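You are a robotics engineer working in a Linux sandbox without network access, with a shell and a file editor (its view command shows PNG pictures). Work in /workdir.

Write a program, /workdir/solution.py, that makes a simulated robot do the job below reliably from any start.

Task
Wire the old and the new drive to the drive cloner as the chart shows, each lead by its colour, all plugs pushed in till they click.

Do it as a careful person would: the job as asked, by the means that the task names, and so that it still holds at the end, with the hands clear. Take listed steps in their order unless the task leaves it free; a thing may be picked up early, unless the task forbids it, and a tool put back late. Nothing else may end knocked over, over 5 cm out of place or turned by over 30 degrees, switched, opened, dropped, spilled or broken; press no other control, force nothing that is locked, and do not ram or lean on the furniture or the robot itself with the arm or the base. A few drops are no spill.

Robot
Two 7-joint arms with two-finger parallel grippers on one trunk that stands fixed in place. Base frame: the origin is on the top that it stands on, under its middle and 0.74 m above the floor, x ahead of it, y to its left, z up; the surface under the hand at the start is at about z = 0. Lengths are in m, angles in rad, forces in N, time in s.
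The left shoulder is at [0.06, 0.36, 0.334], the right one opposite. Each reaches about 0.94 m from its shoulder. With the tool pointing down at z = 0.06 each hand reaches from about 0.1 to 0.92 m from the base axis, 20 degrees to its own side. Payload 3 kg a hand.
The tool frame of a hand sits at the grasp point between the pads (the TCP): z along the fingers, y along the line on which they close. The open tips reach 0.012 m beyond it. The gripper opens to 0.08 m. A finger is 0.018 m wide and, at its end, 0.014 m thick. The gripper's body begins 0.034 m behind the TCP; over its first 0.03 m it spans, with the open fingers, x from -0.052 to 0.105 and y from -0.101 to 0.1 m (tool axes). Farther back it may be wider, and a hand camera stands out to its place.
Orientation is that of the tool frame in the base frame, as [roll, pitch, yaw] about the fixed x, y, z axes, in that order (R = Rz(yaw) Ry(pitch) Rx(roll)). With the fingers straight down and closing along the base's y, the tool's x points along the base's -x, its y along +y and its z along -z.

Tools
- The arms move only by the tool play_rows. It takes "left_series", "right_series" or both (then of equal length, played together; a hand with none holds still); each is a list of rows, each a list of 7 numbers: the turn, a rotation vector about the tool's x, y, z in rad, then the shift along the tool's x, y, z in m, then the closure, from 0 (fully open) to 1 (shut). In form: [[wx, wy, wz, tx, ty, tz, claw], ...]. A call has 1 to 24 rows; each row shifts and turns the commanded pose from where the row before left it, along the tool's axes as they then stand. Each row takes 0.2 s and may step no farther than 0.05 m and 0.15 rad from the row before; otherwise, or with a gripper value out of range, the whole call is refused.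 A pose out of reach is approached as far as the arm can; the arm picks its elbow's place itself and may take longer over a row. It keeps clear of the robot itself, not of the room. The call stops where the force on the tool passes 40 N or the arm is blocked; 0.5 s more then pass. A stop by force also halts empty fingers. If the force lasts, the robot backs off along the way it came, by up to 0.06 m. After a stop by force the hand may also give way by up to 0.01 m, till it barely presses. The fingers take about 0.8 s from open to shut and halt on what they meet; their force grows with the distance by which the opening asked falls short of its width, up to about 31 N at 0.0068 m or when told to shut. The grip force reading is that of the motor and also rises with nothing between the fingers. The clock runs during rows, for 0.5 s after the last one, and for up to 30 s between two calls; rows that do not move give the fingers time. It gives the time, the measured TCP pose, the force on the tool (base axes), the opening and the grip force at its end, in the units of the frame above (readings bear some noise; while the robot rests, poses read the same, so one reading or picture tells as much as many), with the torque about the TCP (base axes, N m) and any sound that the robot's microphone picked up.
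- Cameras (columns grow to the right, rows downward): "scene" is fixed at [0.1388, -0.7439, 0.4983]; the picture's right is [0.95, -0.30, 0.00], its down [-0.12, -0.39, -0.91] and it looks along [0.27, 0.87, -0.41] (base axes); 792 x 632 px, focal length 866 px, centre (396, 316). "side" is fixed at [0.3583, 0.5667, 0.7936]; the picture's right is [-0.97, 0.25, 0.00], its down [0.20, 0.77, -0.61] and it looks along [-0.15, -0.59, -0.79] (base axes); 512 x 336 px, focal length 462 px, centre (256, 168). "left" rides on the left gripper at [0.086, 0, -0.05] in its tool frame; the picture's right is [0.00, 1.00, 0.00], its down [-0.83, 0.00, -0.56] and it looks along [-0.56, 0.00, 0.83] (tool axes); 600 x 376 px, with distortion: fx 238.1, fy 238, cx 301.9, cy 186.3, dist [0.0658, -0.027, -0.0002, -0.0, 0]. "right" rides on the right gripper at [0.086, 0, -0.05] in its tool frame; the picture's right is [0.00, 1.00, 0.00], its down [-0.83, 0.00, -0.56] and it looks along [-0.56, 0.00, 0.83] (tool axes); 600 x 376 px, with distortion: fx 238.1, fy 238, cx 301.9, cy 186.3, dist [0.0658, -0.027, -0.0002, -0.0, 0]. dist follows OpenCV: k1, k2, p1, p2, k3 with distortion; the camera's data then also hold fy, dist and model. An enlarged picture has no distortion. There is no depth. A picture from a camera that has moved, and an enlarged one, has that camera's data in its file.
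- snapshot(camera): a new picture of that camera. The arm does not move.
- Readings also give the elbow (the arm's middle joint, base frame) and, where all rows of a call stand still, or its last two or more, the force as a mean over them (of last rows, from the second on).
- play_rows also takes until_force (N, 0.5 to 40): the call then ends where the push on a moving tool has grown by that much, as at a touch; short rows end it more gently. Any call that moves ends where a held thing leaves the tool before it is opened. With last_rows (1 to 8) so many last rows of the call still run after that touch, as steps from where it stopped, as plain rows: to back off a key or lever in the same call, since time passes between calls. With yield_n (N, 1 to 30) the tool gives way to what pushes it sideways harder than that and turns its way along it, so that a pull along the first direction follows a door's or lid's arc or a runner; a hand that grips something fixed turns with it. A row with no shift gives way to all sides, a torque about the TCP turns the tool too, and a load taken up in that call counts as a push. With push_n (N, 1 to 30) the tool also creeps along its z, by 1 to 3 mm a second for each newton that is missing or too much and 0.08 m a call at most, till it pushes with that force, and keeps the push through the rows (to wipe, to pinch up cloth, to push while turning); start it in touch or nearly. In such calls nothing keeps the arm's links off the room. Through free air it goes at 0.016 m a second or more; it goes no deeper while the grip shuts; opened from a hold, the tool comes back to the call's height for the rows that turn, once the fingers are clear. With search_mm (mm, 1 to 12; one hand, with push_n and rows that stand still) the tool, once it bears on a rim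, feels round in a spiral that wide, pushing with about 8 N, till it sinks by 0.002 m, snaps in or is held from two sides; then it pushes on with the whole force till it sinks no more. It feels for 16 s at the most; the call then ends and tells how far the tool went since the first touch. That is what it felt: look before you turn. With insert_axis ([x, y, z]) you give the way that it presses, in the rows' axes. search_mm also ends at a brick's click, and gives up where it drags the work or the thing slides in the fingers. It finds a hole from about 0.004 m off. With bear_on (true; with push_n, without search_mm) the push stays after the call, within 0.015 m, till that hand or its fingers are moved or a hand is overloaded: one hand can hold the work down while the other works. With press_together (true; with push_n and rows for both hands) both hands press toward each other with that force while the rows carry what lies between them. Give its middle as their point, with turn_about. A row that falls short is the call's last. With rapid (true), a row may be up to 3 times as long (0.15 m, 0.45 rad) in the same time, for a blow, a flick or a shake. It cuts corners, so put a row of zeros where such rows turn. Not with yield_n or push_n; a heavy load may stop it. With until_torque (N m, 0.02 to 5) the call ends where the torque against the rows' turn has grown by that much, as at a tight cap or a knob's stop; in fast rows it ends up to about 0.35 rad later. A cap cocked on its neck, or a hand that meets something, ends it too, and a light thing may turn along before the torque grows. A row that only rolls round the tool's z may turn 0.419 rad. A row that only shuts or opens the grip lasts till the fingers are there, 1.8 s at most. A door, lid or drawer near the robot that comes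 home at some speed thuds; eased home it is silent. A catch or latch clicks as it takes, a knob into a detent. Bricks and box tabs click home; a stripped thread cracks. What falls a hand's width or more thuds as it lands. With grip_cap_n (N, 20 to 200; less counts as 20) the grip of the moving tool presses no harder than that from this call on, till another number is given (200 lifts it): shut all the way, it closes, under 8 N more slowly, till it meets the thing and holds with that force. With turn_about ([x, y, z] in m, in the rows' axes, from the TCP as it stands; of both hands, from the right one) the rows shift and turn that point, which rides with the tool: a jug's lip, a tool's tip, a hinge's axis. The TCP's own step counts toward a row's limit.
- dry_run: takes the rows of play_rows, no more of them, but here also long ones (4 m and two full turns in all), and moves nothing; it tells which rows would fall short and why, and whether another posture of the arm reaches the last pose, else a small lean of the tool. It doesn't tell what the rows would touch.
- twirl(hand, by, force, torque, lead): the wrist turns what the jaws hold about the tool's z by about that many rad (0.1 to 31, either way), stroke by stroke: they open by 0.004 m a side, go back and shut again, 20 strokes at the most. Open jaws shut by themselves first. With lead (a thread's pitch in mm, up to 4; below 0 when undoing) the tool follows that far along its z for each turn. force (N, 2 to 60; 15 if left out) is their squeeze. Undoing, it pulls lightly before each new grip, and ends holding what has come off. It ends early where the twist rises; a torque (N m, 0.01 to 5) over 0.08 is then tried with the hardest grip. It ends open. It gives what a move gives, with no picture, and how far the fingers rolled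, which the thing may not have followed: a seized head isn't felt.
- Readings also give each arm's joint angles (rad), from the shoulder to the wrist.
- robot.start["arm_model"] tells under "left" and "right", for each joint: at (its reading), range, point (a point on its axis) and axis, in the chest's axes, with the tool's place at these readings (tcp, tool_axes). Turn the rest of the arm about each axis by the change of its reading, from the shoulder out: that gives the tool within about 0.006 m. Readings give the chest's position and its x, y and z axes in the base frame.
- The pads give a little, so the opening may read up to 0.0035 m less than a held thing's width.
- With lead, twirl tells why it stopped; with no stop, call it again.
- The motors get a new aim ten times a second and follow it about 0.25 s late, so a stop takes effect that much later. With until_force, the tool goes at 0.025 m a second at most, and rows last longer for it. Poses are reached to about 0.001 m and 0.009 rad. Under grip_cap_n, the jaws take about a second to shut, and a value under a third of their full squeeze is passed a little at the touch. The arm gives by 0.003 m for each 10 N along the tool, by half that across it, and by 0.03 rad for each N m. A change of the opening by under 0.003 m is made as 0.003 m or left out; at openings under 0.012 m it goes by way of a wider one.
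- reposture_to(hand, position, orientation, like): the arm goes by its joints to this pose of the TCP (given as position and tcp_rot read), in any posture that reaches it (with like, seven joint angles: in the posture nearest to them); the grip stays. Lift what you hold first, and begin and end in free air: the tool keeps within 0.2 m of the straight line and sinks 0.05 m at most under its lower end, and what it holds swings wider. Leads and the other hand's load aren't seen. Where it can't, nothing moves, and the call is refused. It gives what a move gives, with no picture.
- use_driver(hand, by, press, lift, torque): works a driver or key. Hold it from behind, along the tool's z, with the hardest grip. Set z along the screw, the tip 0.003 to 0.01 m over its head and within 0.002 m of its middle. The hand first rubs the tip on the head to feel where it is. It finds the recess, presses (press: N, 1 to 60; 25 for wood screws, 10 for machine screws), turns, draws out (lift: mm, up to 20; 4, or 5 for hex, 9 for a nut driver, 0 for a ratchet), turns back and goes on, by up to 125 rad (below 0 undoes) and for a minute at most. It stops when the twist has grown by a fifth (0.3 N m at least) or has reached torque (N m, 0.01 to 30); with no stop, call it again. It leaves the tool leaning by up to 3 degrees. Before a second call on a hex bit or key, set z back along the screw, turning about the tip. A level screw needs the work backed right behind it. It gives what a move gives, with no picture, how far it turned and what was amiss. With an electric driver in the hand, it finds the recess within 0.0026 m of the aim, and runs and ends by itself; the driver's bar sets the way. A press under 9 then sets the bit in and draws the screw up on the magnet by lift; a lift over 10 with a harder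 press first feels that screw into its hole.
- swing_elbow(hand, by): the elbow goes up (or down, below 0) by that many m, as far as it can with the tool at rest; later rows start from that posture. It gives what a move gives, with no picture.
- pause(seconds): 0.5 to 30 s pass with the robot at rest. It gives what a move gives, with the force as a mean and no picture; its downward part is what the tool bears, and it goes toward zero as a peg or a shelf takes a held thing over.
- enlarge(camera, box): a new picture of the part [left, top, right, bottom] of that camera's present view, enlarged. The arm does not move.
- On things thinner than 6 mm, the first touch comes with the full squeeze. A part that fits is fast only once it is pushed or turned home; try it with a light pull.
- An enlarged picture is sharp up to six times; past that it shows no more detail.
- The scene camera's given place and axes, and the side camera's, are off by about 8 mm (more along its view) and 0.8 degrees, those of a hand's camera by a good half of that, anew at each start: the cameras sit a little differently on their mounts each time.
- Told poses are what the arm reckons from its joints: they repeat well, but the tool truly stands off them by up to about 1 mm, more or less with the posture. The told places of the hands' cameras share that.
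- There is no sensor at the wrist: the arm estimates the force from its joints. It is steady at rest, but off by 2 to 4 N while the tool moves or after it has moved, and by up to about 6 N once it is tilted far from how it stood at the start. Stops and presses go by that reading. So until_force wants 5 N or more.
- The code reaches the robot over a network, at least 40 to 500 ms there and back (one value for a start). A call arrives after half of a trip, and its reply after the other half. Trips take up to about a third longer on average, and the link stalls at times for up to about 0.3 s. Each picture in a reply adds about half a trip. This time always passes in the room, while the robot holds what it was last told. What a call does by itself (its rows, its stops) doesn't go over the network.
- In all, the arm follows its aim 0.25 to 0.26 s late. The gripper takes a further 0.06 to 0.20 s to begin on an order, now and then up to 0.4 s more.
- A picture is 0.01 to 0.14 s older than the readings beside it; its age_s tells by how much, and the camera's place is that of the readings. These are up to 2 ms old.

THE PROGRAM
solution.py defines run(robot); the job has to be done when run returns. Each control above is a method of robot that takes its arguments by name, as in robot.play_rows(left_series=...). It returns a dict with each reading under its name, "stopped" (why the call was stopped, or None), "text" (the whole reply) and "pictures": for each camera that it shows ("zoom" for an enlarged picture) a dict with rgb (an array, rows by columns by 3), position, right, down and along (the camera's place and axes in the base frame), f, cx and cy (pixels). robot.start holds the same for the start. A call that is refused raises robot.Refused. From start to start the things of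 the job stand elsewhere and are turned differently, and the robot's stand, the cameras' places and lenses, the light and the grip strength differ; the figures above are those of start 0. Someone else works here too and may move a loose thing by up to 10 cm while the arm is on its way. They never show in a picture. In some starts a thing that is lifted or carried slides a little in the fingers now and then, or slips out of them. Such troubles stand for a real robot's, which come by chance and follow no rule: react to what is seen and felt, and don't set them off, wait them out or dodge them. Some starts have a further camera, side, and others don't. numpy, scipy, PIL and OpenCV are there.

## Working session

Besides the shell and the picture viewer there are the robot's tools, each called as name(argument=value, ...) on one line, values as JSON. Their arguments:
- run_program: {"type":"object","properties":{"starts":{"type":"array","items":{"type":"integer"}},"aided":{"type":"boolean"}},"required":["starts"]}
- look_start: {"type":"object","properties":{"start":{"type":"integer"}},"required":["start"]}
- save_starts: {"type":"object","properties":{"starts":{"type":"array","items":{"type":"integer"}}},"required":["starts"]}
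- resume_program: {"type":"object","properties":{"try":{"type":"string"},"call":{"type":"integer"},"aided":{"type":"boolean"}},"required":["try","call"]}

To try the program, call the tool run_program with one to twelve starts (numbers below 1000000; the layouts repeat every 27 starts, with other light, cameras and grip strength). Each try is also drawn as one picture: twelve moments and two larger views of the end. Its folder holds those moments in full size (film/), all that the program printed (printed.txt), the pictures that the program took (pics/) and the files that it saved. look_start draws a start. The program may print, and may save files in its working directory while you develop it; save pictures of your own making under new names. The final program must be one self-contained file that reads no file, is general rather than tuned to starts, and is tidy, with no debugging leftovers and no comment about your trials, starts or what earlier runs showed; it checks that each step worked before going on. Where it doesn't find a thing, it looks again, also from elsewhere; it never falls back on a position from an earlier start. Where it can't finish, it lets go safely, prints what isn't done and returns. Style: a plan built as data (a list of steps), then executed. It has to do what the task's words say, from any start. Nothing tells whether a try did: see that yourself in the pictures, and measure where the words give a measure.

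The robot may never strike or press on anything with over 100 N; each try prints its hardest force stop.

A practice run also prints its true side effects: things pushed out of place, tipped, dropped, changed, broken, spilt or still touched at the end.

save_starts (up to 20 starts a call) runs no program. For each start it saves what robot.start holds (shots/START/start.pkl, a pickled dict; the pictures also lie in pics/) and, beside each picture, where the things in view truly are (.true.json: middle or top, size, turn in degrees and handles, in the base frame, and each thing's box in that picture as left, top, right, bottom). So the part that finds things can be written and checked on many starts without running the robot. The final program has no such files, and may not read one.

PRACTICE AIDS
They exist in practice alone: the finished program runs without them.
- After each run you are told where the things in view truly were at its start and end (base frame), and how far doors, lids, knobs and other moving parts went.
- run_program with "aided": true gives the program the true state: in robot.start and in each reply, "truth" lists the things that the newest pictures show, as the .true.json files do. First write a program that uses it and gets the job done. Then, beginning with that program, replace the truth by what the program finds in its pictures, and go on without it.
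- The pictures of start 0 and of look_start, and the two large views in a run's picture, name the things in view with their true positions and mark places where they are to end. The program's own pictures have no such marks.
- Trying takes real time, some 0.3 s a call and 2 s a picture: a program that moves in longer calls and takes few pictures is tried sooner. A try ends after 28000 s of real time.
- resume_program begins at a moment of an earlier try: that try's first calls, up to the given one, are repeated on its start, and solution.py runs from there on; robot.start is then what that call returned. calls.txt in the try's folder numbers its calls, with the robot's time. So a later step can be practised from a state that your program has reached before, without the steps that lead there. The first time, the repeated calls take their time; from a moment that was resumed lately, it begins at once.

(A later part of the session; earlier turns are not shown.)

```bash
cd /workdir && cat src/p1_base.py src/p2_ports.py
```

```text
"""Wire the old and the new drive to the drive cloner as the chart shows.

The hand cameras find the ports, read the chart and map the leads in 3-D. A plug that the
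fingers can't get at is first drawn into the open by its cord. Each plug is then gripped by its
sides, measured in the hand against its port, and pushed in till it clicks.
"""
from contextlib import suppress
from dataclasses import dataclass, field, replace
from itertools import permutations, product

import cv2
import numpy as np
from scipy import ndimage
from scipy.optimize import least_squares
from scipy.spatial import cKDTree
from scipy.spatial.transform import Rotation

COLOURS = ("red", "yellow", "green", "blue")
UP, LEVEL = np.array([0.0, 0.0, 1.0]), np.array([1.0, 1.0, 0.0])

# The robot (m).
SHOULDERS = {"left": np.array([0.06, 0.36, 0.334]), "right": np.array([0.06, -0.36, 0.334])}
FINGERS_DOWN = np.diag([-1.0, 1.0, -1.0])
CAMERA_PLACE = np.array([0.0867, 0.0, -0.05])
CAMERA_AXES = np.array([[0.0, 1.0, 0.0], [-0.827, 0.0, -0.562], [-0.562, 0.0, 0.827]])
FULL_OPENING = 0.08
TIP = 0.0125
FINGER_HALF_WIDTH = 0.009
FINGER_THICKNESS = 0.0145
HAND_UNDERSIDE = np.array([[x, side * y, -0.034] for side in (-1, 1)
                           for x, y in ((-0.052, 0.03), (-0.021, 0.101), (0.03, 0.101), (0.105, 0.03))])
TRAVEL_Z, HOVER_Z, CARRY_Z, GUARDED_Z = 0.16, 0.095, 0.064, 0.048
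CLEAR_OF_SHOULDERS, CLEAR_OF_TRUNK = 0.225, 0.175

# The parts (m). A plug's frame sits in its body: x points to the tongue, y across, z up.
PLUG_LENGTH, PLUG_HEIGHT, PLUG_ROUNDING = 0.026, 0.010, 0.0012
PLUG_WIDTHS = {"data": 0.017, "power": 0.025}
TONGUE_LENGTH = 0.008
RELIEF = np.array([0.007, 0.007, 0.006])
TAIL_OFFSET = PLUG_LENGTH / 2 + RELIEF[0]
CORD_RADIUS, CORD_LENGTH = 0.002, 0.28
RIM_WIDTHS, RIM_HEIGHT = {"data": 0.013, "power": 0.02104}, 0.00587
PORT_COUNT, DEVICE_HEIGHT, ROW_HALF_LENGTH = 8, 0.077, 0.285


class Setback(Exception):
    """A step did not work out; looking again and another try may mend it."""


# ---------------------------------------------------------------- geometry

def unit(v):
    return v / np.linalg.norm(v, axis=-1, keepdims=True)


def turn(rotvec):
    return Rotation.from_rotvec(rotvec).as_matrix()


def heading(yaw):
    return np.array([np.cos(yaw), np.sin(yaw), 0.0])


def yaw_of(direction):
    return np.arctan2(direction[..., 1], direction[..., 0])


def wrapped(angle, period=2 * np.pi):
    return (angle + period / 2) % period - period / 2


def at_height(point, z):
    return np.array([point[0], point[1], z])


@dataclass
class Pose:
    place: np.ndarray
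    axes: np.ndarray

    def to_base(self, points):
        return np.asarray(points) @ self.axes.T + self.place

    def to_local(self, points):
        return (np.asarray(points) - self.place) @ self.axes

    def __matmul__(self, other):
        return Pose(self.to_base(other.place), self.axes @ other.axes)

    def inverse(self):
        return Pose(-self.place @ self.axes, self.axes.T)

    def shifted(self, shift):
        return Pose(self.place + shift, self.axes)

    def lifted_to(self, z):
        return Pose(at_height(self.place, z), self.axes)

    def turned(self, yaw):
        return Pose(self.place, turn(yaw * UP) @ self.axes)

    def nudged(self, change):
        """This pose after a shift and a turn (six numbers) in its own axes."""
        return self @ Pose(change[:3], turn(change[3:6]))

    def turn_to(self, other):
        return Rotation.from_matrix(self.axes.T @ other.axes).as_rotvec()

    @property
    def yaw(self):
        return yaw_of(self.axes[:, 0])

    @property
    def facing(self):
        """For a tool: the heading in which its camera looks."""
        return yaw_of(-self.axes[:, 0])

    @property
    def pitch(self):
        return np.arcsin(self.axes[2, 0])


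def level_pose(place, yaw):
    return Pose(np.asarray(place, float), turn(yaw * UP))


def tool_pose(place, yaw, lean=0.0):
    """Fingers down, closing across the heading `yaw`, their tips swung forward by `lean`."""
    return Pose(np.asarray(place, float), turn(yaw * UP) @ turn([0.0, -lean, 0.0]) @ FINGERS_DOWN)


def tool_pose_for_camera(place, yaw, lean):
    pose = tool_pose(place, yaw, lean)
    return pose.shifted(-pose.axes @ CAMERA_PLACE)


def box_corners(half):
    return np.array(list(product((-1, 1), repeat=3))) * half


# ---------------------------------------------------------------- pictures

def sample(image, pixels):
    """Bilinear values of a one-channel image at (column, row) places; 0 outside it."""
    return ndimage.map_coordinates(image, [pixels[..., 1], pixels[..., 0]], order=1, cval=0.0)


def largest_patch(mask):
    labels, _ = ndimage.label(mask)
    return mask & (labels == np.bincount(labels[mask], minlength=1).argmax())


@dataclass
class Calibration:
    """How a camera truly sits on its hand (a shift and a turn), and its white balance."""
    mount: np.ndarray = field(default_factory=lambda: np.zeros(6))
    gains: np.ndarray = field(default_factory=lambda: np.ones(3))


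class View:
    """An undistorted picture, corrected by its camera's calibration."""

    def __init__(self, picture, calibration):
        self.rgb = (np.asarray(picture["rgb"]) * calibration.gains).astype(np.float32)
        self.focal = picture["f"]
        self.centre = np.array([picture["cx"], picture["cy"]]) - 0.5
        axes = np.array([picture["right"], picture["down"], picture["along"]], float).T
        self.told = Pose(np.array(picture["position"], float), Rotation.from_matrix(axes).as_matrix())
        self.camera = self.told.nudged(calibration.mount)
        self._tints = {}

    def project(self, points, mount=None):
        local = (self.camera if mount is None else self.told.nudged(mount)).to_local(points)
        return self.centre + self.focal * local[..., :2] / np.maximum(local[..., 2:], 1e-3)

    def rays(self, pixels):
        slopes = (np.asarray(pixels, float) - self.centre) / self.focal
        return np.concatenate([slopes, np.ones_like(slopes[..., :1])], axis=-1) @ self.camera.axes.T

    def shows(self, pixels, margin=2):
        height, width = self.rgb.shape[:2]
        return np.all((pixels >= margin) & (pixels < np.array([width, height]) - 1 - margin), axis=-1)

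    def above_fingers(self, pixels):
        return pixels[..., 1] < self.centre[1] + 0.26 * self.focal

    def pixels_per_metre(self, point):
        return self.focal / self.camera.to_local(point)[2]

    def grey(self, blur=0.7):
        return cv2.GaussianBlur(self.rgb.mean(axis=2), (0, 0), blur)

    def tint(self, colour):
        """How purely each pixel has a lead's colour: about 1 on that lead, about 0 elsewhere."""
        if colour not in self._tints:
            smooth = cv2.GaussianBlur(self.rgb, (0, 0), 0.6)
            red, green, blue = np.moveaxis(smooth / (smooth.max(axis=2, keepdims=True) + 25), 2, 0)
            excess, neutral, pure = {
                "red": (red - green - np.abs(green - blue), 0.05, 0.5),
                "yellow": (np.minimum(red, green) - blue - np.maximum(green - red, 0), 0.05, 0.52),
                "green": (green - np.maximum(red, blue), 0.04, 0.34),
                "blue": (blue - np.maximum(red, green), 0.08, 0.42),
            }[colour]
            self._tints[colour] = np.clip((excess - neutral) / (pure - neutral), 0, 1)
        return self._tints[colour]

    def other_tints(self, colour=None):
        return np.max([self.tint(other) for other in COLOURS if other != colour], axis=0)


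def strongest(response, offsets):
    """Per row of `response`: the offset of its peak, between samples, and the peak's height."""
    rows = np.arange(len(response))
    best = np.clip(response.argmax(axis=1), 1, len(offsets) - 2)
    before, peak, after = (response[rows, best + k] for k in (-1, 0, 1))
    fraction = np.clip(0.5 * (before - after) / np.minimum(before - 2 * peak + after, -1e-6), -1, 1)
    return offsets[best] + fraction * (offsets[1] - offsets[0]), peak


def search_across(image, pixels, normals, reach, taps):
    """Slide a filter, given as (offset, weight) taps, along each normal to its best match."""
    offsets = np.arange(-reach, reach + 0.25, 0.5)
    response = sum(weight * sample(image, pixels[:, None] + (offsets + tap)[:, None] * normals[:, None])
                   for tap, weight in taps)
    offset, strength = strongest(response, offsets)
    return pixels + offset[:, None] * normals, strength


def normals_in(view, points, along, outward):
    """Unit normals in the picture of 3-D edges, pointing to their `outward` side."""
    pixels = view.project(points)
    normals = unit(view.project(points + 1e-3 * along) - pixels)[:, ::-1] * [1, -1]
    side = np.sum((view.project(points + 1e-3 * outward) - pixels) * normals, axis=1)
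    return pixels, normals * np.where(side < 0, -1, 1)[:, None]


@dataclass
class Sighting:
    """Points of a model, and where in a view the edges through them were found."""
    view: View
    points: np.ndarray
    found: np.ndarray
    normals: np.ndarray

    def misses(self, points, mount=None):
        return np.sum((self.view.project(points, mount) - self.found) * self.normals, axis=1)


def solve(misses, start, spread, prior=0.0):
    """Robust least squares for parameters that lie within about `spread` of `prior`."""
    def residuals(x):
        miss = misses(x * spread)
        return np.concatenate([miss / (1 + miss ** 2 / 4) ** 0.25, x - prior / spread])
    return least_squares(residuals, start / spread, method="lm", max_nfev=40 * len(start)).x * spread


# ---------------------------------------------------------------- arms

class Arm:
    """One arm with its gripper and its camera."""

    def __init__(self, robot, side):
        self.robot, self.side = robot, side
        self.outward = np.sign(SHOULDERS[side][1])
        self.readings = robot.start
        self.lens = robot.start["pictures"][side]
        self.claw = 0.0
        self.calibration = Calibration()
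        self.ports = []
        self.heard = ""

    @property
    def pose(self):
        angles = self.readings[self.side + "_tcp_rot"]
        return Pose(np.array(self.readings[self.side + "_position"], float),
                    Rotation.from_euler("xyz", angles).as_matrix())

    @property
    def opening(self):
        return self.readings[self.side + "_width"]

    def wrist(self, pose):
        """From the shoulder to the wrist, with the tool at a pose."""
        return pose.to_base([0.0, 0.0, -0.21]) - SHOULDERS[self.side]

    def twist(self, pose):
        """About the angle of the last joint, with the tool at a pose."""
        return wrapped(self.outward * (pose.facing - yaw_of(self.wrist(pose))) + 0.6) - 0.6

    def strain(self, pose):
        """About how far (m) a pose lies outside the range in which this arm moves with ease."""
        distance, twist = np.linalg.norm(self.wrist(pose), axis=-1), self.twist(pose)
        to_trunk, *to_shoulders = (np.linalg.norm((pose.place - axis)[..., :2], axis=-1)
                                   for axis in (UP, *SHOULDERS.values()))
        return np.max([0.31 - distance, distance - 0.76, 0.1 * (np.abs(twist + 0.5) - 2.4),
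                       CLEAR_OF_TRUNK - to_trunk, CLEAR_OF_SHOULDERS - np.minimum(*to_shoulders)], axis=0).clip(min=0)

    def play(self, steps, **options):
        """Play turn-and-shift steps with the present closure; tell why they stopped, if they did."""
        rows = [[*map(float, step), self.claw] for step in steps]
        for first in range(0, len(rows), 24):
            self.readings = self.robot.play_rows(**{self.side + "_series": rows[first:first + 24]}, **options)
            self.heard += str(self.readings.get("heard") or "")
            if self.readings["stopped"]:
                break
        return self.readings["stopped"]

    def glide(self, *waypoints, stride=0.045, **options):
        """Go in straight lines through the waypoints; tell why the arm stopped, if it did."""
        steps, here = [], self.pose
        for goal in waypoints:
            rotation, shift = here.turn_to(goal), goal.place - here.place
            count = int(max(np.linalg.norm(shift) / stride, np.linalg.norm(rotation) / min(0.14, 6 * stride))) + 1
            if steps:
                steps.append(np.zeros(6))
            steps += [np.r_[rotation, shift @ here.axes @ turn(rotation * k / count)] / count for k in range(count)]
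            here = goal
        return self.play(steps, **options)

    def move(self, *waypoints, within=0.004, **options):
        """Glide through free air, and make sure of the arrival."""
        goal = waypoints[-1]
        for route in (waypoints, [goal], [goal]):
            stopped = self.glide(*route, **options)
            if stopped:
                raise Setback(f"the {self.side} arm {stopped}")
            miss = np.linalg.norm(self.pose.place - goal.place)
            if miss < within and np.linalg.norm(self.pose.turn_to(goal)) < 0.02:
                return
        if miss > max(within, 0.003) or np.linalg.norm(self.pose.turn_to(goal)) > 0.04:
            raise Setback(f"the {self.side} arm does not reach {goal.place.round(3)}")

    def carry(self, *waypoints, within=0.004):
        """Move with a lead in the hand: slowly, and no farther than till it tugs."""
        self.move(*waypoints, within=within, stride=0.015, until_force=12)

    def lower_to(self, goal):
        """Go down gently, no farther than to a touch; tell by how much the hand stays above the goal."""
        for above, stride in ((0.003, 0.005), (0.0, 0.001), (0.0, 0.001)):
            stage = goal.shifted(above * UP)
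            if self.pose.place[2] > stage.place[2] + 0.0004 and self.glide(stage, stride=stride, until_force=7):
                break
        return self.pose.place[2] - goal.place[2]

    def travel(self, goal, within=0.004):
        """Go to a pose by way of a height that clears all things, and arrive with the elbow up."""
        if self.pose.place[2] < TRAVEL_Z - 0.01:
            self.glide(self.pose.lifted_to(TRAVEL_Z))
        above = goal.lifted_to(max(goal.place[2], TRAVEL_Z))
        like = [-self.outward * yaw_of(self.wrist(above)), 0.2, 0.0, 2.2, 0.0, 0.8, self.twist(above)]
        try:
            self.readings = self.robot.reposture_to(
                hand=self.side, position=above.place.tolist(), like=list(map(float, like)),
                orientation=Rotation.from_matrix(above.axes).as_euler("xyz").tolist())
        except self.robot.Refused:
            self.move(above, within=0.02)
        if np.linalg.norm(self.pose.place - goal.place) > within:
            self.move(goal, within=within)

    def aim_fingers(self, opening):
        """Ask for an opening, which the fingers take up during the next rows."""
        self.claw = float(np.clip(1 - opening / FULL_OPENING, 0, 1))

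    def set_fingers(self, opening):
        self.aim_fingers(opening)
        if self.play([np.zeros(6)]):
            self.play([np.zeros(6)])

    def look(self, points=None):
        """A picture of the camera's whole field, or enlarged to frame the given points."""
        size = np.array(self.lens["rgb"].shape[1::-1], float)
        middle, half = size / 2, size / 2
        if points is not None:
            camera = (self.pose @ Pose(CAMERA_PLACE, CAMERA_AXES.T)).nudged(self.calibration.mount)
            local = camera.to_local(points)
            slopes = np.clip(local[:, :2] / np.maximum(local[:, 2:], 1e-3), -1.3, 1.3)
            radius2 = np.minimum(np.sum(slopes ** 2, axis=1, keepdims=True), 1.8)
            k1, k2 = self.lens.get("dist", (0, 0))[:2]
            pixels = self.lens["f"] * slopes * (1 + k1 * radius2 + k2 * radius2 ** 2)
            pixels += [self.lens["cx"], self.lens["cy"]]
            half = size / 2 * np.clip(np.max(np.ptp(pixels, axis=0) / size), 1 / 6, 1)
            middle = np.clip((pixels.min(axis=0) + pixels.max(axis=0)) / 2, half, size - half)
        box = [int(round(edge)) for edge in (*(middle - half), *(middle + half))]
        return View(self.robot.enlarge(camera=self.side, box=box)["pictures"]["zoom"], self.calibration)


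# ---------------------------------------------------------------- devices, ports and chart

@dataclass
class Port:
    """A port; its frame sits on the device's face, with x pointing in and y to the left."""
    kind: str
    pose: Pose


def find_row(view):
    """The frame at the middle of the foot of the devices' dark front faces, or None."""
    xs, ys = np.arange(0.2, 0.62, 0.002), np.arange(-0.5, 0.5, 0.002)
    ground = np.stack([*np.meshgrid(xs, ys, indexing="ij"), np.zeros((len(xs), len(ys)))], axis=-1)
    pixels = view.project(ground)
    seen = view.shows(pixels) & view.above_fingers(pixels)
    grey = sample(view.grey(), pixels)
    on_lead = sample(view.other_tints(), pixels) > 0.6
    dark = seen & ~on_lead & (grey < 0.56 * np.median(grey[seen & (ground[..., 0] < 0.4)]))
    dark = ndimage.binary_opening(dark, np.ones((5, 12)))
    dark &= largest_patch(ndimage.binary_dilation(dark, np.ones((3, 21))))
    foot = np.c_[xs[dark.argmax(axis=0)], ys][dark.any(axis=0)]
    if len(foot) < 100:
        return None

    def on_line(yaw):
        depth = foot @ heading(yaw)[:2]
        close = np.abs(depth[:, None] - depth) < 0.004
        return foot[close[close.sum(axis=1).argmax()]]

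    line = max(map(on_line, np.radians(np.arange(-35, 35.1, 1))), key=len)
    slope, intercept = np.polyfit(line[:, 1], line[:, 0], 1)
    middle = (line[0, 1] + line[-1, 1]) / 2
    return level_pose([intercept + slope * middle, middle, 0.0], -np.arctan(slope))


def pad_edges(opening):
    """Tool-frame edges between the dark pads and the light fingers: points, directions, light side."""
    points, along, outward = [], [], []
    for side, t in product((-1, 1), np.linspace(0, 1, 10)):
        points += [[0.00875, side * (opening / 2 + 0.00946), -0.004 + 0.011 * t],
                   [0.007 - 0.014 * t, side * (opening / 2 + 0.00803), -0.00594]]
        along += [[0, 0, 1], [1, 0, 0]]
        outward += [[0, side, 0]] * 2
    return np.array(points), np.array(along, float), np.array(outward, float)


def sight_pads(view, tool, opening):
    """Find the pads' edges, whose places are known, in a picture of the open fingers."""
    points, along, outward = pad_edges(opening)
    points, along, outward = tool.to_base(points), along @ tool.axes.T, outward @ tool.axes.T
    _, normals = normals_in(view, points, along, outward)
    shifts = np.array(list(product(np.arange(-0.015, 0.0151, 0.001), repeat=3)))
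    pixels = view.project(points + shifts[:, None])
    grey, gap = view.grey(1.5), 0.0012 * view.pixels_per_metre(tool.place)
    contrast = np.log(sample(grey, pixels + gap * normals) + 10) - np.log(sample(grey, pixels - gap * normals) + 10)
    fit = np.sum(np.minimum(contrast, 0.9) * view.shows(pixels, gap + 1), axis=1)
    mount = np.r_[-shifts[fit > fit.max() - 0.3].mean(axis=0) @ view.told.axes, np.zeros(3)]
    for reach in (2 * gap, gap):
        found, strength = search_across(view.grey(), view.project(points, mount), normals, reach, [(1, 1), (-1, -1)])
        sighting = Sighting(view, points, found, normals)
        mount = solve(lambda x: sighting.misses(points, x) / 0.4, mount, np.full(6, 0.01))
    if np.mean((np.abs(sighting.misses(points, mount)) < 1.2) & (strength > 8)) < 0.75:
        raise Setback("the finger pads are not made out")
    return sighting


def white_balance(pads):
    """Channel gains that make the light fingers beside the pads a neutral grey."""
    beside = (pads.found + 5 * pads.normals).round().astype(int)
    columns, rows = beside[pads.view.shows(beside)].T
    colours = pads.view.rgb[rows, columns]
    return np.clip(np.median(colours[:, 1:2] / np.maximum(colours, 1), axis=0), 0.85, 1.15)


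def rim_edges(kind):
    """Points on the middle of a port's light rim, in the port's frame, with direction and outside."""
    half_width, half_height = RIM_WIDTHS[kind] / 2, RIM_HEIGHT / 2
    points, along, outward = [], [], []
    for side in (-1, 1):
        for t in np.linspace(-0.8, 0.8, 7):
            points.append([0, t * half_width, side * half_height])
            along.append([0, 1, 0])
            outward.append([0, 0, side])
        for t in np.linspace(-0.5, 0.5, 4):
            points.append([0, side * half_width, t * half_height])
            along.append([0, 0, 1])
            outward.append([0, side, 0])
    return np.array(points), np.array(along, float), np.array(outward, float)


def sight_rim(view, port):
    """Fit a rim that shows about where `port` says: the edges found, and the port as seen."""
    points, along, outward = rim_edges(port.kind)
    pose, scale = port.pose, view.pixels_per_metre(port.pose.place)
    side, grey = max(1.5, 0.0008 * scale), view.grey(max(0.6, 0.0002 * scale))
    for reach in (0.0012, 0.0007):
        base = pose.to_base(points)
        pixels, normals = normals_in(view, base, along @ pose.axes.T, outward @ pose.axes.T)
        found, strength = search_across(grey, pixels, normals, max(1.5, reach * scale),
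                                        [(0, 2), (side, -1), (-side, -1)])
        sighting = Sighting(view, points, found, normals)
        pose = pose.shifted(solve(lambda x: sighting.misses(base + x) / 0.3, np.zeros(3), np.full(3, 0.004)))
    good = (np.abs(sighting.misses(pose.to_base(points))) < max(0.7, 0.0002 * scale)) & (strength > 5)
    return Sighting(view, points[good], found[good], normals[good]), Port(port.kind, pose)


def find_rims(view, face, span):
    """Sightings of the ports on the plane of `face`, within (sideways, lowest, highest) of its origin."""
    cell = 0.0004
    ys, zs = np.arange(-span[0], span[0], cell), np.arange(span[1], span[2], cell)
    plane = np.stack([np.zeros((len(zs), len(ys))), *np.meshgrid(ys, zs)], axis=-1)
    pixels = view.project(face.to_base(plane))
    flat = np.log(sample(view.grey(0.5), pixels) + 20).astype(np.float32)
    candidates = []
    for kind, width in RIM_WIDTHS.items():
        reach = np.round((np.array([width, RIM_HEIGHT]) / 2 + 0.002) / cell).astype(int)
        dy, dz = np.meshgrid(*(np.arange(-n, n + 1) * cell for n in reach))
        off_rim = np.maximum(np.abs(dy) - width / 2, np.abs(dz) - RIM_HEIGHT / 2)
        pattern = np.exp(-0.5 * (off_rim / 0.0005) ** 2).astype(np.float32)
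        match = np.pad(cv2.matchTemplate(flat, pattern, cv2.TM_CCOEFF_NORMED), [(n, n) for n in reach[::-1]])
        match *= ndimage.minimum_filter(view.shows(pixels), pattern.shape)
        for i, j in np.argwhere((match > 0.47) & (match == ndimage.maximum_filter(match, 15))):
            sighting, port = sight_rim(view, Port(kind, Pose(face.to_base(plane[i, j]), face.axes)))
            share = len(sighting.points) / len(rim_edges(kind)[0])
            if share > 0.88:
                candidates.append((share + match[i, j], sighting, port))
    rims = []
    for _, sighting, port in sorted(candidates, key=lambda candidate: -candidate[0]):
        if all(abs(other.pose.to_local(port.pose.place)[1]) > 0.02 for _, other in rims):
            rims.append((sighting, port))
    return rims


def adjust_ports(row, pads, views):
    """The ports from left to right and the camera's mount error, fitted to all views together."""
    ports, sightings = [], []
    for view in views:
        for sighting, port in find_rims(view, row, (0.34, 0.008, 0.062)):
            same = [k for k, other in enumerate(ports) if other.kind == port.kind
                    and np.linalg.norm(other.pose.place - port.pose.place) < 0.016]
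            sightings.append((same[0] if same else len(ports), sighting))
            ports += [] if same else [port]
    if len(ports) != PORT_COUNT:
        raise Setback(f"{len(ports)} ports are seen instead of {PORT_COUNT}")
    places = np.array([port.pose.place for port in ports])

    def misses(x):
        moved, wobble = places + x[6:30].reshape(-1, 3), x[30:].reshape(-1, 3)
        rims = [s.misses(s.points @ row.axes.T + moved[k] + wobble[views.index(s.view)], x[:6]) for k, s in sightings]
        return np.concatenate([pads.misses(pads.points, x[:6]) / 0.5, np.concatenate(rims) / 0.3])

    spread = np.r_[[0.005] * 3, [0.008] * 3, [0.02] * 24, [0.0003] * 3 * len(views)]
    x = solve(misses, np.zeros(len(spread)), spread)
    places = places + x[6:30].reshape(-1, 3)
    order = np.argsort(-row.to_local(places)[:, 1])
    yaw = -np.arctan(np.polyfit(places[:, 1], places[:, 0], 1)[0])
    return [Port(ports[k].kind, level_pose(places[k], yaw)) for k in order], x[:6]


def chart_lines(view, row):
    """Per colour, the pixels of the largest patch that lies beyond the devices."""
    lines = {}
    for colour in COLOURS:
        marked = view.tint(colour) > 0.35
        rays = view.rays(np.argwhere(marked)[:, ::-1])
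        drop = (view.camera.place[2] - DEVICE_HEIGHT) / np.maximum(-rays[:, 2:], 0.05)
        spots = row.to_local(view.camera.place + rays * drop)
        marked[marked] = (spots[:, 0] > 0.11) & (np.abs(spots[:, 1]) < 0.3)
        if not marked.any():
            raise Setback(f"the chart's {colour} line is not seen")
        lines[colour] = np.argwhere(marked & largest_patch(ndimage.binary_dilation(marked, iterations=3)))[:, ::-1]
    return lines


def read_chart(lines):
    """The colour of the line that ends at each of the chart's ports, from left to right."""
    ends = []
    for colour, pixels in lines.items():
        left = pixels[:, 0] >= (pixels[:, 0].min() + pixels[:, 0].max()) / 2
        ends += [(leg[leg[:, 1].argmax(), 0], colour) for leg in (pixels[left], pixels[~left]) if len(leg)]
    return [colour for _, colour in sorted(ends, reverse=True)]
```

```bash
cd /workdir && cat src/p3_leads.py src/p4_plan.py
```

```text
# ---------------------------------------------------------------- plugs and cords

CLOSE_REACHES = (0.004, 0.002, 0.001, 0.0005)


@dataclass
class Plug:
    colour: str
    kind: str
    pose: Pose
    match: float = 0.0

    @property
    def half(self):
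        return np.array([PLUG_LENGTH, PLUG_WIDTHS[self.kind], PLUG_HEIGHT]) / 2

    @property
    def tail(self):
        """Where the cord leaves the plug."""
        return self.pose.to_base([-TAIL_OFFSET, 0.0, 0.0])

    def frame(self, margin):
        """The corners of a box round the whole plug."""
        return self.pose.to_base(box_corners(self.half + [TONGUE_LENGTH, 0, 0] + margin))

    def at(self, pose):
        return Plug(self.colour, self.kind, pose, self.match)


def lines_cross_box(eye, points, centre, half):
    with np.errstate(divide="ignore", invalid="ignore"):
        bounds = (centre - eye + np.array([-half, half])[:, None]) / (points - eye)
    return bounds.min(axis=0).max(axis=1) < bounds.max(axis=0).min(axis=1)


def outline(plug, eye):
    """Plug-frame points on the outline of body and relief from `eye`, with direction and outside."""
    ahead, rear = np.eye(3)[0], PLUG_LENGTH / 2
    boxes = [(np.zeros(3), plug.half, PLUG_ROUNDING),
             (-(rear + RELIEF[0] / 2) * ahead, RELIEF / 2, 0.0),
             (-(rear + RELIEF[0] + 0.01) * ahead, np.array([0.01, CORD_RADIUS, CORD_RADIUS]), 0.0),
             ((rear + TONGUE_LENGTH / 2) * ahead, np.array([TONGUE_LENGTH / 2, plug.half[1] - 0.0025, 0.0023]), 0.0)]
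    edges = []
    for index, (centre, half, rounding) in enumerate(boxes[:2]):
        for along, first, second in product(np.eye(3), (-1, 1), (-1, 1)):
            faces = first * np.roll(along, 1), second * np.roll(along, 2)
            if sum((eye - centre) @ face > half @ np.abs(face) for face in faces) != 1:
                continue
            reach = (half - rounding) @ along
            steps = np.linspace(-0.85, 0.85, int(reach / 0.001) + 1)[:, None]
            points = centre + sum(faces) * (half - rounding) + steps * reach * along
            outward = unit(np.cross(along, points - eye))
            outward *= np.sign(outward @ sum(faces))[:, None]
            points = points + rounding * outward
            free = ~np.any([lines_cross_box(eye, points, box[0], box[1] + 0.0004)
                            for k, box in enumerate(boxes) if k != index], axis=0)
            edges.append(np.stack([points, np.tile(along, (len(points), 1)), outward])[:, free])
    return np.concatenate(edges, axis=1)


def fit_plug(views, plug, spread, reaches=(0.004, 0.002, 0.001)):
    """The plug moved so that its outline fits the views, with the share of the outline that does."""
    change, fitting = np.zeros(6), []
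    for reach in reaches:
        pose, sightings, count = plug.pose.nudged(change), [], 0
        for view in views:
            scale = view.pixels_per_metre(pose.place)
            points, along, outward = outline(plug, pose.to_local(view.camera.place))
            pixels, normals = normals_in(view, pose.to_base(points), along @ pose.axes.T, outward @ pose.axes.T)
            gap = max(1.2, 0.0002 * scale)
            found, strength = search_across(view.tint(plug.colour), pixels, normals, max(2.0, reach * scale),
                                            [(-gap, 1), (gap, -1)])
            visible = view.shows(pixels, 4) & (sample(view.other_tints(plug.colour), pixels - gap * normals) < 0.5)
            good = visible & view.shows(found, 4) & (strength > 0.25)
            sightings.append((Sighting(view, points[good], found[good], normals[good]), max(0.4, 0.00015 * scale)))
            count += max(visible.sum(), 0.6 * len(points)) if visible.any() else 0

        def misses(x):
            moved = plug.pose.nudged(x)
            return np.concatenate([s.misses(moved.to_base(s.points)) / noise for s, noise in sightings])

        change = solve(misses, change, spread)
        fitting = np.abs(misses(change)) < 2.5
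    return Plug(plug.colour, plug.kind, plug.pose.nudged(change), np.sum(fitting) / max(count, 1))


def point_cloud(views, colour):
    """Places on one lead: each of its pixels is given the height at which the other views agree."""
    heights, clouds = np.arange(-0.008, 0.066, 0.002), []
    support = [np.maximum(view.tint(colour), 0.5 * view.other_tints(colour)) + 0.02 for view in views]
    for view in views:
        pixels = np.argwhere(view.tint(colour) > 0.45)[:, ::-1]
        rays = view.rays(pixels)
        usable = view.above_fingers(pixels) & (rays[:, 2] < -0.3)
        pixels, rays = pixels[usable], rays[usable]
        places = view.camera.place + rays[:, None] * ((heights - view.camera.place[2]) / rays[:, 2:])[..., None]
        agreement, witnesses = np.ones(places.shape[:2]), np.zeros(places.shape[:2])
        for other, image in zip(views, support):
            if other is not view:
                there = other.project(places)
                seen = other.shows(there) & other.above_fingers(there)
                agreement *= np.where(seen, sample(image, there), 0.55)
                witnesses += seen
        agreement = agreement ** (1 / (len(views) - 1)) * (witnesses > 0) * (1 - 2 * np.abs(heights))
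        volume = np.zeros((*view.rgb.shape[:2], len(heights)), np.float32)
        volume[pixels[:, 1], pixels[:, 0]] = agreement
        pooled = cv2.GaussianBlur(volume, (0, 0), 2.5)[pixels[:, 1], pixels[:, 0]]
        weights = np.maximum(pooled - 0.85 * pooled.max(axis=1, keepdims=True), 0) + 1e-12
        weights *= np.abs(heights - heights[pooled.argmax(axis=1), None]) < 0.015
        weights /= weights.sum(axis=1, keepdims=True)
        clouds.append(np.sum(places * weights[..., None], axis=1)[np.sum(agreement * weights, axis=1) > 0.36])
    return np.concatenate(clouds)


def spot_plugs(cloud, others, colour, kind):
    """Rough guesses at a lead's plugs, from the shape that its cloud has from above; best first."""
    cell, reach = 0.0015, 24
    corner = cloud[:, :2].min(axis=0) - reach * cell
    edges = [np.arange(low, high + reach * cell, cell) for low, high in zip(corner, cloud[:, :2].max(axis=0))]
    own, covered = (cv2.morphologyEx((np.histogramdd(points[:, :2], edges)[0] > 0).astype(np.float32),
                                     cv2.MORPH_CLOSE, np.ones((3, 3))) for points in (cloud, others))
    top = own - (1 - own) * (1 - covered)
    offsets = np.stack(np.meshgrid(*[np.arange(-reach, reach + 1) * cell] * 2, indexing="ij"), axis=-1)
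    yaws, scores = np.radians(np.arange(-180, 180, 10)), []
    for yaw in yaws:
        x, y = offsets @ heading(yaw)[:2], np.abs(offsets @ heading(yaw + np.pi / 2)[:2])
        outside = np.maximum(np.abs(x) - PLUG_LENGTH / 2, y - PLUG_WIDTHS[kind] / 2)
        tail = (x < -PLUG_LENGTH / 2 - 0.002) & (x > -PLUG_LENGTH / 2 - 0.016)
        parts = [(outside < -0.0005, 0.5), (tail & (y < 0.003), 0.2),
                 ((outside > 0.002) & (outside < 0.006) & ~(tail & (y < 0.007)), -0.3)]
        scores.append(cv2.filter2D(top, -1, sum(weight * part / part.sum() for part, weight in parts)))
    best, guesses = np.max(scores, axis=0), []
    while best.max() > 0.25 and len(guesses) < 4:
        i, j = np.unravel_index(best.argmax(), best.shape)
        place = corner + (np.array([i, j]) + 0.5) * cell
        near = cloud[np.argsort(np.linalg.norm(cloud[:, :2] - place, axis=1))[:150]]
        z = max(np.median(near[:, 2]), PLUG_HEIGHT / 2)
        guesses.append(Plug(colour, kind, level_pose([*place, z], yaws[np.argmax([s[i, j] for s in scores])])))
        best[max(i - 10, 0):i + 11, max(j - 10, 0):j + 11] = 0
    return guesses


def trace_cord(plug, cloud, length=0.16, step=0.005):
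    """Points along a plug's cord, a step apart, from where it leaves the plug."""
    trace, direction, gaps = [plug.tail], -plug.pose.axes[:, 0], 0
    while len(trace) * step < length and gaps < 4:
        offsets = (cloud - trace[-1] - 1.4 * step * direction) * [1, 1, 0.5]
        near = cloud[np.linalg.norm(offsets, axis=1) < 0.0055]
        gaps = 0 if len(near) > 8 else gaps + 1
        if not gaps:
            direction = unit(0.3 * direction + 0.7 * unit(near.mean(axis=0) - trace[-1]))
        trace.append(trace[-1] + step * direction)
    return np.array(trace[:len(trace) - gaps])


class Scene:
    """The leads as a set of views shows them: a cloud of points and up to two plugs for each."""

    def __init__(self, views, row, kinds):
        self.views, self.kinds, self.clouds, self._plugs = views, kinds, {}, {}
        for colour in COLOURS:
            cloud = point_cloud(views, colour)
            ahead, aside = row.to_local(cloud)[:, 0], np.abs(row.to_local(cloud)[:, 1])
            farthest = np.where(aside > ROW_HALF_LENGTH, 0.12, 0.0)
            self.clouds[colour] = cloud[(ahead < farthest) & (ahead > -0.45) & (aside < 0.5)]

    def points(self, without=None):
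        return np.concatenate([cloud for colour, cloud in self.clouds.items() if colour != without])

    def plugs(self, colour, least_match=0.5):
        """The lead's plugs, the best fitting one first."""
        if colour not in self._plugs:
            cloud, found = self.clouds[colour], []
            spread = np.array([0.005, 0.005, 0.004, 0.25, 0.2, 0.3])
            for guess in spot_plugs(cloud, self.points(colour), colour, self.kinds[colour]) if len(cloud) else []:
                plug = fit_plug(self.views, guess, spread)
                if all(np.linalg.norm(plug.pose.place - p.pose.place) > 0.009 or plug.match > p.match for p in found):
                    found = [plug, *(p for p in found if np.linalg.norm(plug.pose.place - p.pose.place) > 0.009)]
            self._plugs[colour] = sorted(found, key=lambda plug: -plug.match)[:2]
        return [plug for plug in self._plugs[colour] if plug.match > least_match]


# ---------------------------------------------------------------- which lead first, which end first

@dataclass(eq=False)
class Lead:
    """A lead. Its ends are numbered from the left: each has a seat, and is either home or loose."""
    colour: str
    row: Pose
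    seats: list
    home: set
    loose: dict

    def overhang(self, places, ahead=0.0):
        """How deep (m) places lie under the loop in which this lead hangs once it is plugged in."""
        first, second = self.row.to_local([seat.place for seat in self.seats])
        half_span = (first - second)[1] / 2
        depth = np.sqrt(max(2 * (CORD_LENGTH / np.pi) ** 2 - half_span ** 2, 0.0))
        local = self.row.to_local(places) - (first + second) / 2
        out = np.maximum(-local[..., 0] - ahead - TAIL_OFFSET, 0.0) / (depth + 0.025)
        aside = np.abs(local[..., 1]) / (half_span + 0.033)
        return 0.1 * np.maximum(1 - (out ** 2.3 + aside ** 2.3) ** (1 / 2.3), 0.0)

    def encloses(self, place):
        left, aside, right = self.row.to_local([self.seats[0].place, place, self.seats[1].place])[:, 1]
        return left > aside > right

    def bother(self, end, places, other):
        """How ill (m) a plug fares at these places while the other end is at `other`.

        It must not be crossed, nor swung round to lie along the devices' faces, nor dragged.
        """
        places, other = self.row.to_local(places), self.row.to_local(other)
        apart = (places - other)[..., 1] * (1 - 2 * end)
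        swung = np.minimum(apart - 0.13, places[..., 0] + 0.115)
        dragged = np.linalg.norm(places - other, axis=-1) - 0.24
        return sum(np.maximum(excess, 0.0) for excess in (0.045 - apart, swung, dragged))

    def unease(self, end, places, earlier):
        """How ill (m) a plug would wait at these places while the other end is being plugged in."""
        return self.bother(end, places, self.seats[1 - end].place) + sum(
            lead.overhang(places, ahead=0.02) for lead in earlier)

    def trouble(self, end, places, earlier):
        """The cost of leaving a plug at these places till its turn, which comes after the earlier leads."""
        cost = 400 * sum(lead.overhang(places, ahead=0.008) for lead in earlier)
        unease = self.unease(end, places, earlier)
        if 1 - end not in self.loose:
            return cost + 400 * unease
        partner = self.loose[1 - end].pose.place
        instead = min(1 + 400 * self.unease(1 - end, partner, earlier), 4)
        return cost + np.minimum(400 * unease, instead + 60 * unease) + 400 * self.bother(1 - end, partner, places)


def rests_on(upper, lower):
    """Whether one lead's cloud lies on top of another's where the two meet."""
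    if not len(upper) or not len(lower):
        return False
    meeting = [cloud[cKDTree(other[:, :2]).query(cloud[:, :2])[0] < 0.005, 2]
               for cloud, other in ((upper, lower), (lower, upper))]
    return min(map(len, meeting)) > 10 and np.median(meeting[0]) - np.median(meeting[1]) > 0.0015


def lead_order(scene, leads, turns):
    """The order of the leads in which the fewest plugs have to be moved out of the way first."""
    hanging = [lead for lead in leads if len(lead.home) == 2]
    coming = [lead for lead in leads if len(lead.home) < 2]
    piled = [(a, b) for a, b in permutations(coming, 2) if rests_on(scene.clouds[a.colour], scene.clouds[b.colour])]

    def effort(order):
        total = 0.1 * sum(order.index(upper) > order.index(lower) for upper, lower in piled)
        for rank, lead in enumerate(order):
            earlier = [*hanging, *order[:rank]]
            total += rank * (0.3 * len(lead.home) - 0.5 * turns[lead.colour])
            for plug in lead.loose.values():
                depth = sum(other.overhang(plug.pose.place) for other in earlier)
                total += depth + 0.05 * (depth > 0.003 or device_gap(side_grip_pose(plug), lead.row) < 0)
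            unease = min((lead.unease(end, plug.pose.place, earlier) for end, plug in lead.loose.items()), default=0)
            total += unease + 0.03 * (unease > 0.01)
        return total

    return [lead.colour for lead in (*hanging, *min(permutations(coming), key=effort))]


# ---------------------------------------------------------------- where to grip, where to put

@dataclass
class Grip:
    """A way to take a plug: by its sides, or by its cord with `slack` between fingers and plug."""
    plug: Plug
    tool: Pose
    opening: float
    clash: float
    cost: float
    slack: float = 0.0

    @property
    def shallow(self):
        """Whether the fingers cover so little of the plug that it would tip under a push."""
        return self.tool.place[2] - TIP > self.plug.pose.place[2] - 0.003

    def reversed(self):
        return replace(self, tool=self.tool.turned(np.pi), cost=self.cost + 1.5)


def patch(half_length, half_width, spacing=0.004):
    """Points that cover a level rectangle."""
    xs, ys = (np.linspace(-half, half, int(2 * half / spacing) + 2) for half in (half_length, half_width))
    return np.array([[x, y, 0.0] for x in xs for y in ys])


def finger_patch(opening):
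    return patch(FINGER_HALF_WIDTH, opening / 2 + FINGER_THICKNESS)


def device_gap(tool, row):
    """How far the hand's body stays in front of the devices; large if it passes over them."""
    corners = row.to_local(tool.to_base(HAND_UNDERSIDE))
    return np.min(np.where(corners[:, 2] > DEVICE_HEIGHT, 1.0, -corners[:, 0]))


def side_grip_pose(plug, back=0.004, lowest_tips=0.0008):
    lean = np.clip(plug.pose.pitch, -0.2, 0.1) + 0.07
    tool = tool_pose(plug.pose.to_base([-back, 0.0, 0.0]), plug.pose.yaw, lean)
    return tool.lifted_to(max(tool.place[2] - 0.006, lowest_tips) + TIP)


def nearness(tree, places, margin):
    """For each row of places: how many of them have a tree's points near, counted from 0 to 1 each."""
    distance = tree.query(places[..., :2], k=[6], distance_upper_bound=margin)[0][..., 0]
    return np.maximum(1 - distance / margin, 0).sum(axis=-1)


class Surroundings:
    """All that lies round one loose plug, for judging where there is room for the fingers."""

    def __init__(self, scene, lead, end, earlier, tried, arms):
        self.lead, self.end, self.earlier, self.tried, self.arms = lead, end, earlier, tried, arms
        self.plug, self.row = lead.loose[end], lead.row
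        plug = self.plug
        own = scene.clouds[plug.colour]
        self.cord = trace_cord(plug, own)
        on_plug = np.all(np.abs(plug.pose.to_local(own)[:, :2]) < plug.half[:2] + [RELIEF[0], 0.005], axis=1)
        on_cord = cKDTree(self.cord[:, :2]).query(own[:, :2])[0] < 0.007
        tops = [other.pose.to_base(patch(other.half[0] + 0.004, other.half[1], 0.002) + [0.004, 0, other.half[2]])
                for colour in COLOURS for other in scene.plugs(colour) if other is not plug]
        self.points = np.concatenate([own[~on_plug & ~on_cord], scene.points(plug.colour), *tops])
        self.others = cKDTree(scene.points(plug.colour)[:, :2])
        fixed = [scene.clouds[other.colour] for other in earlier if other.home]
        self.fixed = cKDTree(np.concatenate([own[:0], *fixed])[:, :2])
        self._trees = {}

    def crowding(self, places, above=-0.02, margin=0.004):
        """How many of the places have something near that is higher than `above`."""
        level = round(above / 0.002)
        if level not in self._trees:
            self._trees[level] = cKDTree(self.points[self.points[:, 2] > level * 0.002, :2])
        return nearness(self._trees[level], places, margin)

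    def failures_at(self, tool):
        return sum(np.linalg.norm(tool.place - place) < 0.008 for place in self.tried)

    def caught(self):
        """Whether the plug lies inside a hanging loop while its port lies outside it."""
        return any(len(other.home) == 2 and other.overhang(self.plug.pose.place) > 0.025
                   and not other.encloses(self.lead.seats[self.end].place) for other in self.earlier)

    def side_grips(self):
        """Grips on the plug's sides, best first; over a lying cord the finger tips stay a little higher."""
        plug, grips = self.plug, []
        covered = self.crowding(plug.pose.to_base(patch(*plug.half[:2])), plug.pose.place[2] + 0.004, 0.003)
        for back, skew in product((0.004, 0.002, 0.006, 0.008), (0.0, -0.12, 0.12, -0.25, 0.25)):
            opening = 2 * plug.half[1] + 0.011 + 0.02 * abs(skew)
            fingers = side_grip_pose(plug, back).turned(skew).to_base(finger_patch(opening))
            lying = self.crowding(fingers)
            tool = side_grip_pose(plug, back, 2 * CORD_RADIUS + 0.0005) if lying > 0.3 else side_grip_pose(plug, back)
            if device_gap(tool.turned(skew), self.row) > 0.004:
                clash = covered + self.crowding(fingers, max(tool.place[2] - TIP - 0.003, 0.008))
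                clash += 3 * self.failures_at(tool) + 5 * (plug.match < 0.5)
                cost = clash + 0.03 * lying + 50 * abs(back - 0.004) + 2 * abs(skew)
                grips.append(Grip(plug, tool.turned(skew), opening, clash, cost))
        return sorted(grips, key=lambda grip: grip.cost)

    def cord_grips(self):
        """The best grip on each stretch of the cord; the fingers may stand a little askew to it."""
        best = {}
        for index, skew in product(range(1, len(self.cord) - 1), (0.0, -0.25, 0.25, -0.5, 0.5)):
            place, slack, opening = self.cord[index], 0.005 * index, 0.016 + 0.014 * abs(skew)
            yaw = wrapped(yaw_of(self.cord[index - 1] - self.cord[index + 1]) - self.row.yaw, np.pi) + self.row.yaw
            tool = tool_pose(at_height(place, max(place[2] - 0.008, 0.0) + TIP), yaw + skew)
            fingers = tool.to_base(finger_patch(opening))
            on_plug = np.all(np.abs(self.plug.pose.to_local(fingers)[:, :2]) < self.plug.half[:2] + 0.003, axis=1)
            if device_gap(tool, self.row) > 0.005 and not on_plug.any():
                clash = self.crowding(fingers, place[2] - 0.012) + 3 * self.failures_at(tool)
                grip = Grip(self.plug, tool, opening, clash, clash + 0.3 + 25 * slack + 4 * skew ** 2, slack)
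                best[index // 4] = min(grip, best.get(index // 4, grip), key=lambda grip: grip.cost)
        return list(best.values())

    def drawing_grips(self):
        """Grips that are good for moving the plug, with the hand either way round."""
        grips = self.side_grips()[:1] + self.cord_grips()
        return grips + [grip for grip in map(Grip.reversed, grips) if device_gap(grip.tool, self.row) > 0.005]

    def reach(self, places):
        """The least strain with which an arm takes the plug from these places, however far its cord swings it."""
        swings = self.row.yaw + (1 - 2 * self.end) * np.array([0.0, 0.5, 1.0])
        return np.mean([np.min([arm.strain(tool_pose(places + 0.01 * UP, yaw)) for arm in self.arms], axis=0)
                        for yaw in swings], axis=0)

    def tautness(self, plug, shifts):
        """How much (m) cord the shifted plug would lack to lie at ease, if its other end is home."""
        if 1 - self.end not in self.lead.home:
            return 0.0
        span = plug.to_base([-0.04, 0, 0]) + shifts - self.lead.seats[1 - self.end].to_base([-0.04, 0, 0])
        return np.maximum(np.linalg.norm(span, axis=1) - CORD_LENGTH + 0.075, 0.0)

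    def open_place(self, grip, arm, must_gain):
        """The cost of the best draw with this grip, and the tool pose at which it ends (or None)."""
        lead, row = self.lead, self.row
        steps = np.array(list(product(np.arange(-0.18, 0.061, 0.01), np.arange(-0.15, 0.151, 0.01), [0.0])))
        paths = grip.tool.place + (steps @ row.axes.T)[:, None] * np.linspace(0, 1, 24)[:, None]
        free = nearness(self.fixed, paths, 0.008) == 0
        if 1 - self.end in lead.home:
            tether = np.linalg.norm(paths - lead.seats[1 - self.end].to_base([-TAIL_OFFSET, 0, 0]), axis=-1)
            free &= tether[:, -1] < np.maximum(CORD_LENGTH - grip.slack - 0.05, tether[:, 0] - 0.005)
        steps, shifts = steps[free], steps[free] @ row.axes.T
        pull = -heading(self.plug.pose.yaw) if grip.slack < 0.02 else unit((grip.tool.place - self.plug.tail) * LEVEL)
        unruly = np.linalg.norm(np.cross(shifts, pull), axis=1) + 4 * np.maximum(-shifts @ pull, 0)
        askew = wrapped(self.plug.pose.yaw - row.yaw)
        straighten = -askew if grip.slack < 0.04 else wrapped(row.yaw - grip.tool.facing, np.pi) / 2
        ceiling = lead.trouble(self.end, self.plug.pose.place, self.earlier) - 1 if must_gain else np.inf
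        choices = [(np.inf, None)]
        for rotation in np.clip(straighten, -1.4, 1.4) * np.array([1.0, 0.6, 0.2] if abs(straighten) > 0.3 else [1.0]):
            tool = grip.tool.turned(rotation).lifted_to(TIP + 0.001)
            plug = self.plug.pose if grip.slack > 0.04 else tool @ grip.tool.inverse() @ self.plug.pose
            plug = level_pose(at_height(plug.place, PLUG_HEIGHT / 2), plug.yaw)
            places, strain = row.to_local(plug.place + shifts), arm.strain(tool.shifted(shifts))
            fingers = tool.to_base(finger_patch(grip.opening)[::2]) + shifts[:, None]
            body = plug.to_base(patch(0.02, self.plug.half[1], 0.006)) + shifts[:, None]
            room = plug.to_base(patch(0.016, self.plug.half[1] + 0.022, 0.008)) + shifts[:, None]
            trail = plug.to_base(np.linspace([-0.02, 0, 0], [-0.1, 0, 0], 16)) + shifts[:, None]
            sweep = sum(self.crowding(fingers - share * shifts[:, None], 0.014, 0.012) for share in (0.25, 0.5, 0.75))
            trouble = lead.trouble(self.end, plug.place + shifts, self.earlier)
            cost = (trouble + 10 * np.linalg.norm(shifts, axis=1) + 150 * grip.slack * unruly
                    + 200 * strain + 300 * self.reach(plug.place + shifts) + 200 * self.tautness(plug, shifts)
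                    + 150 * np.maximum(places[:, 0] + 0.09 + 0.05 * abs(np.sin(askew + rotation)), 0)
                    + 2 * abs(askew + rotation) + nearness(self.others, body, 0.007)
                    + self.crowding(room, 0.008, 0.01) + 0.1 * self.crowding(room, margin=0.01)
                    + 1.5 * nearness(self.others, trail, 0.01) + self.crowding(trail, 0.008, 0.016)
                    + 0.6 * self.crowding(fingers) + 0.6 * sweep)
            allowed = (device_gap(tool, row) - steps[:, 0] > 0.005) & (np.abs(places[:, 1]) < 0.36) & (strain < 0.012)
            allowed &= (np.linalg.norm(shifts, axis=1) + 0.03 * abs(rotation) > 0.019) & (trouble < ceiling)
            if allowed.any():
                best = np.where(allowed, cost, np.inf).argmin()
                choices.append((cost[best], tool.shifted(shifts[best])))
        return min(choices, key=lambda choice: choice[0])
```

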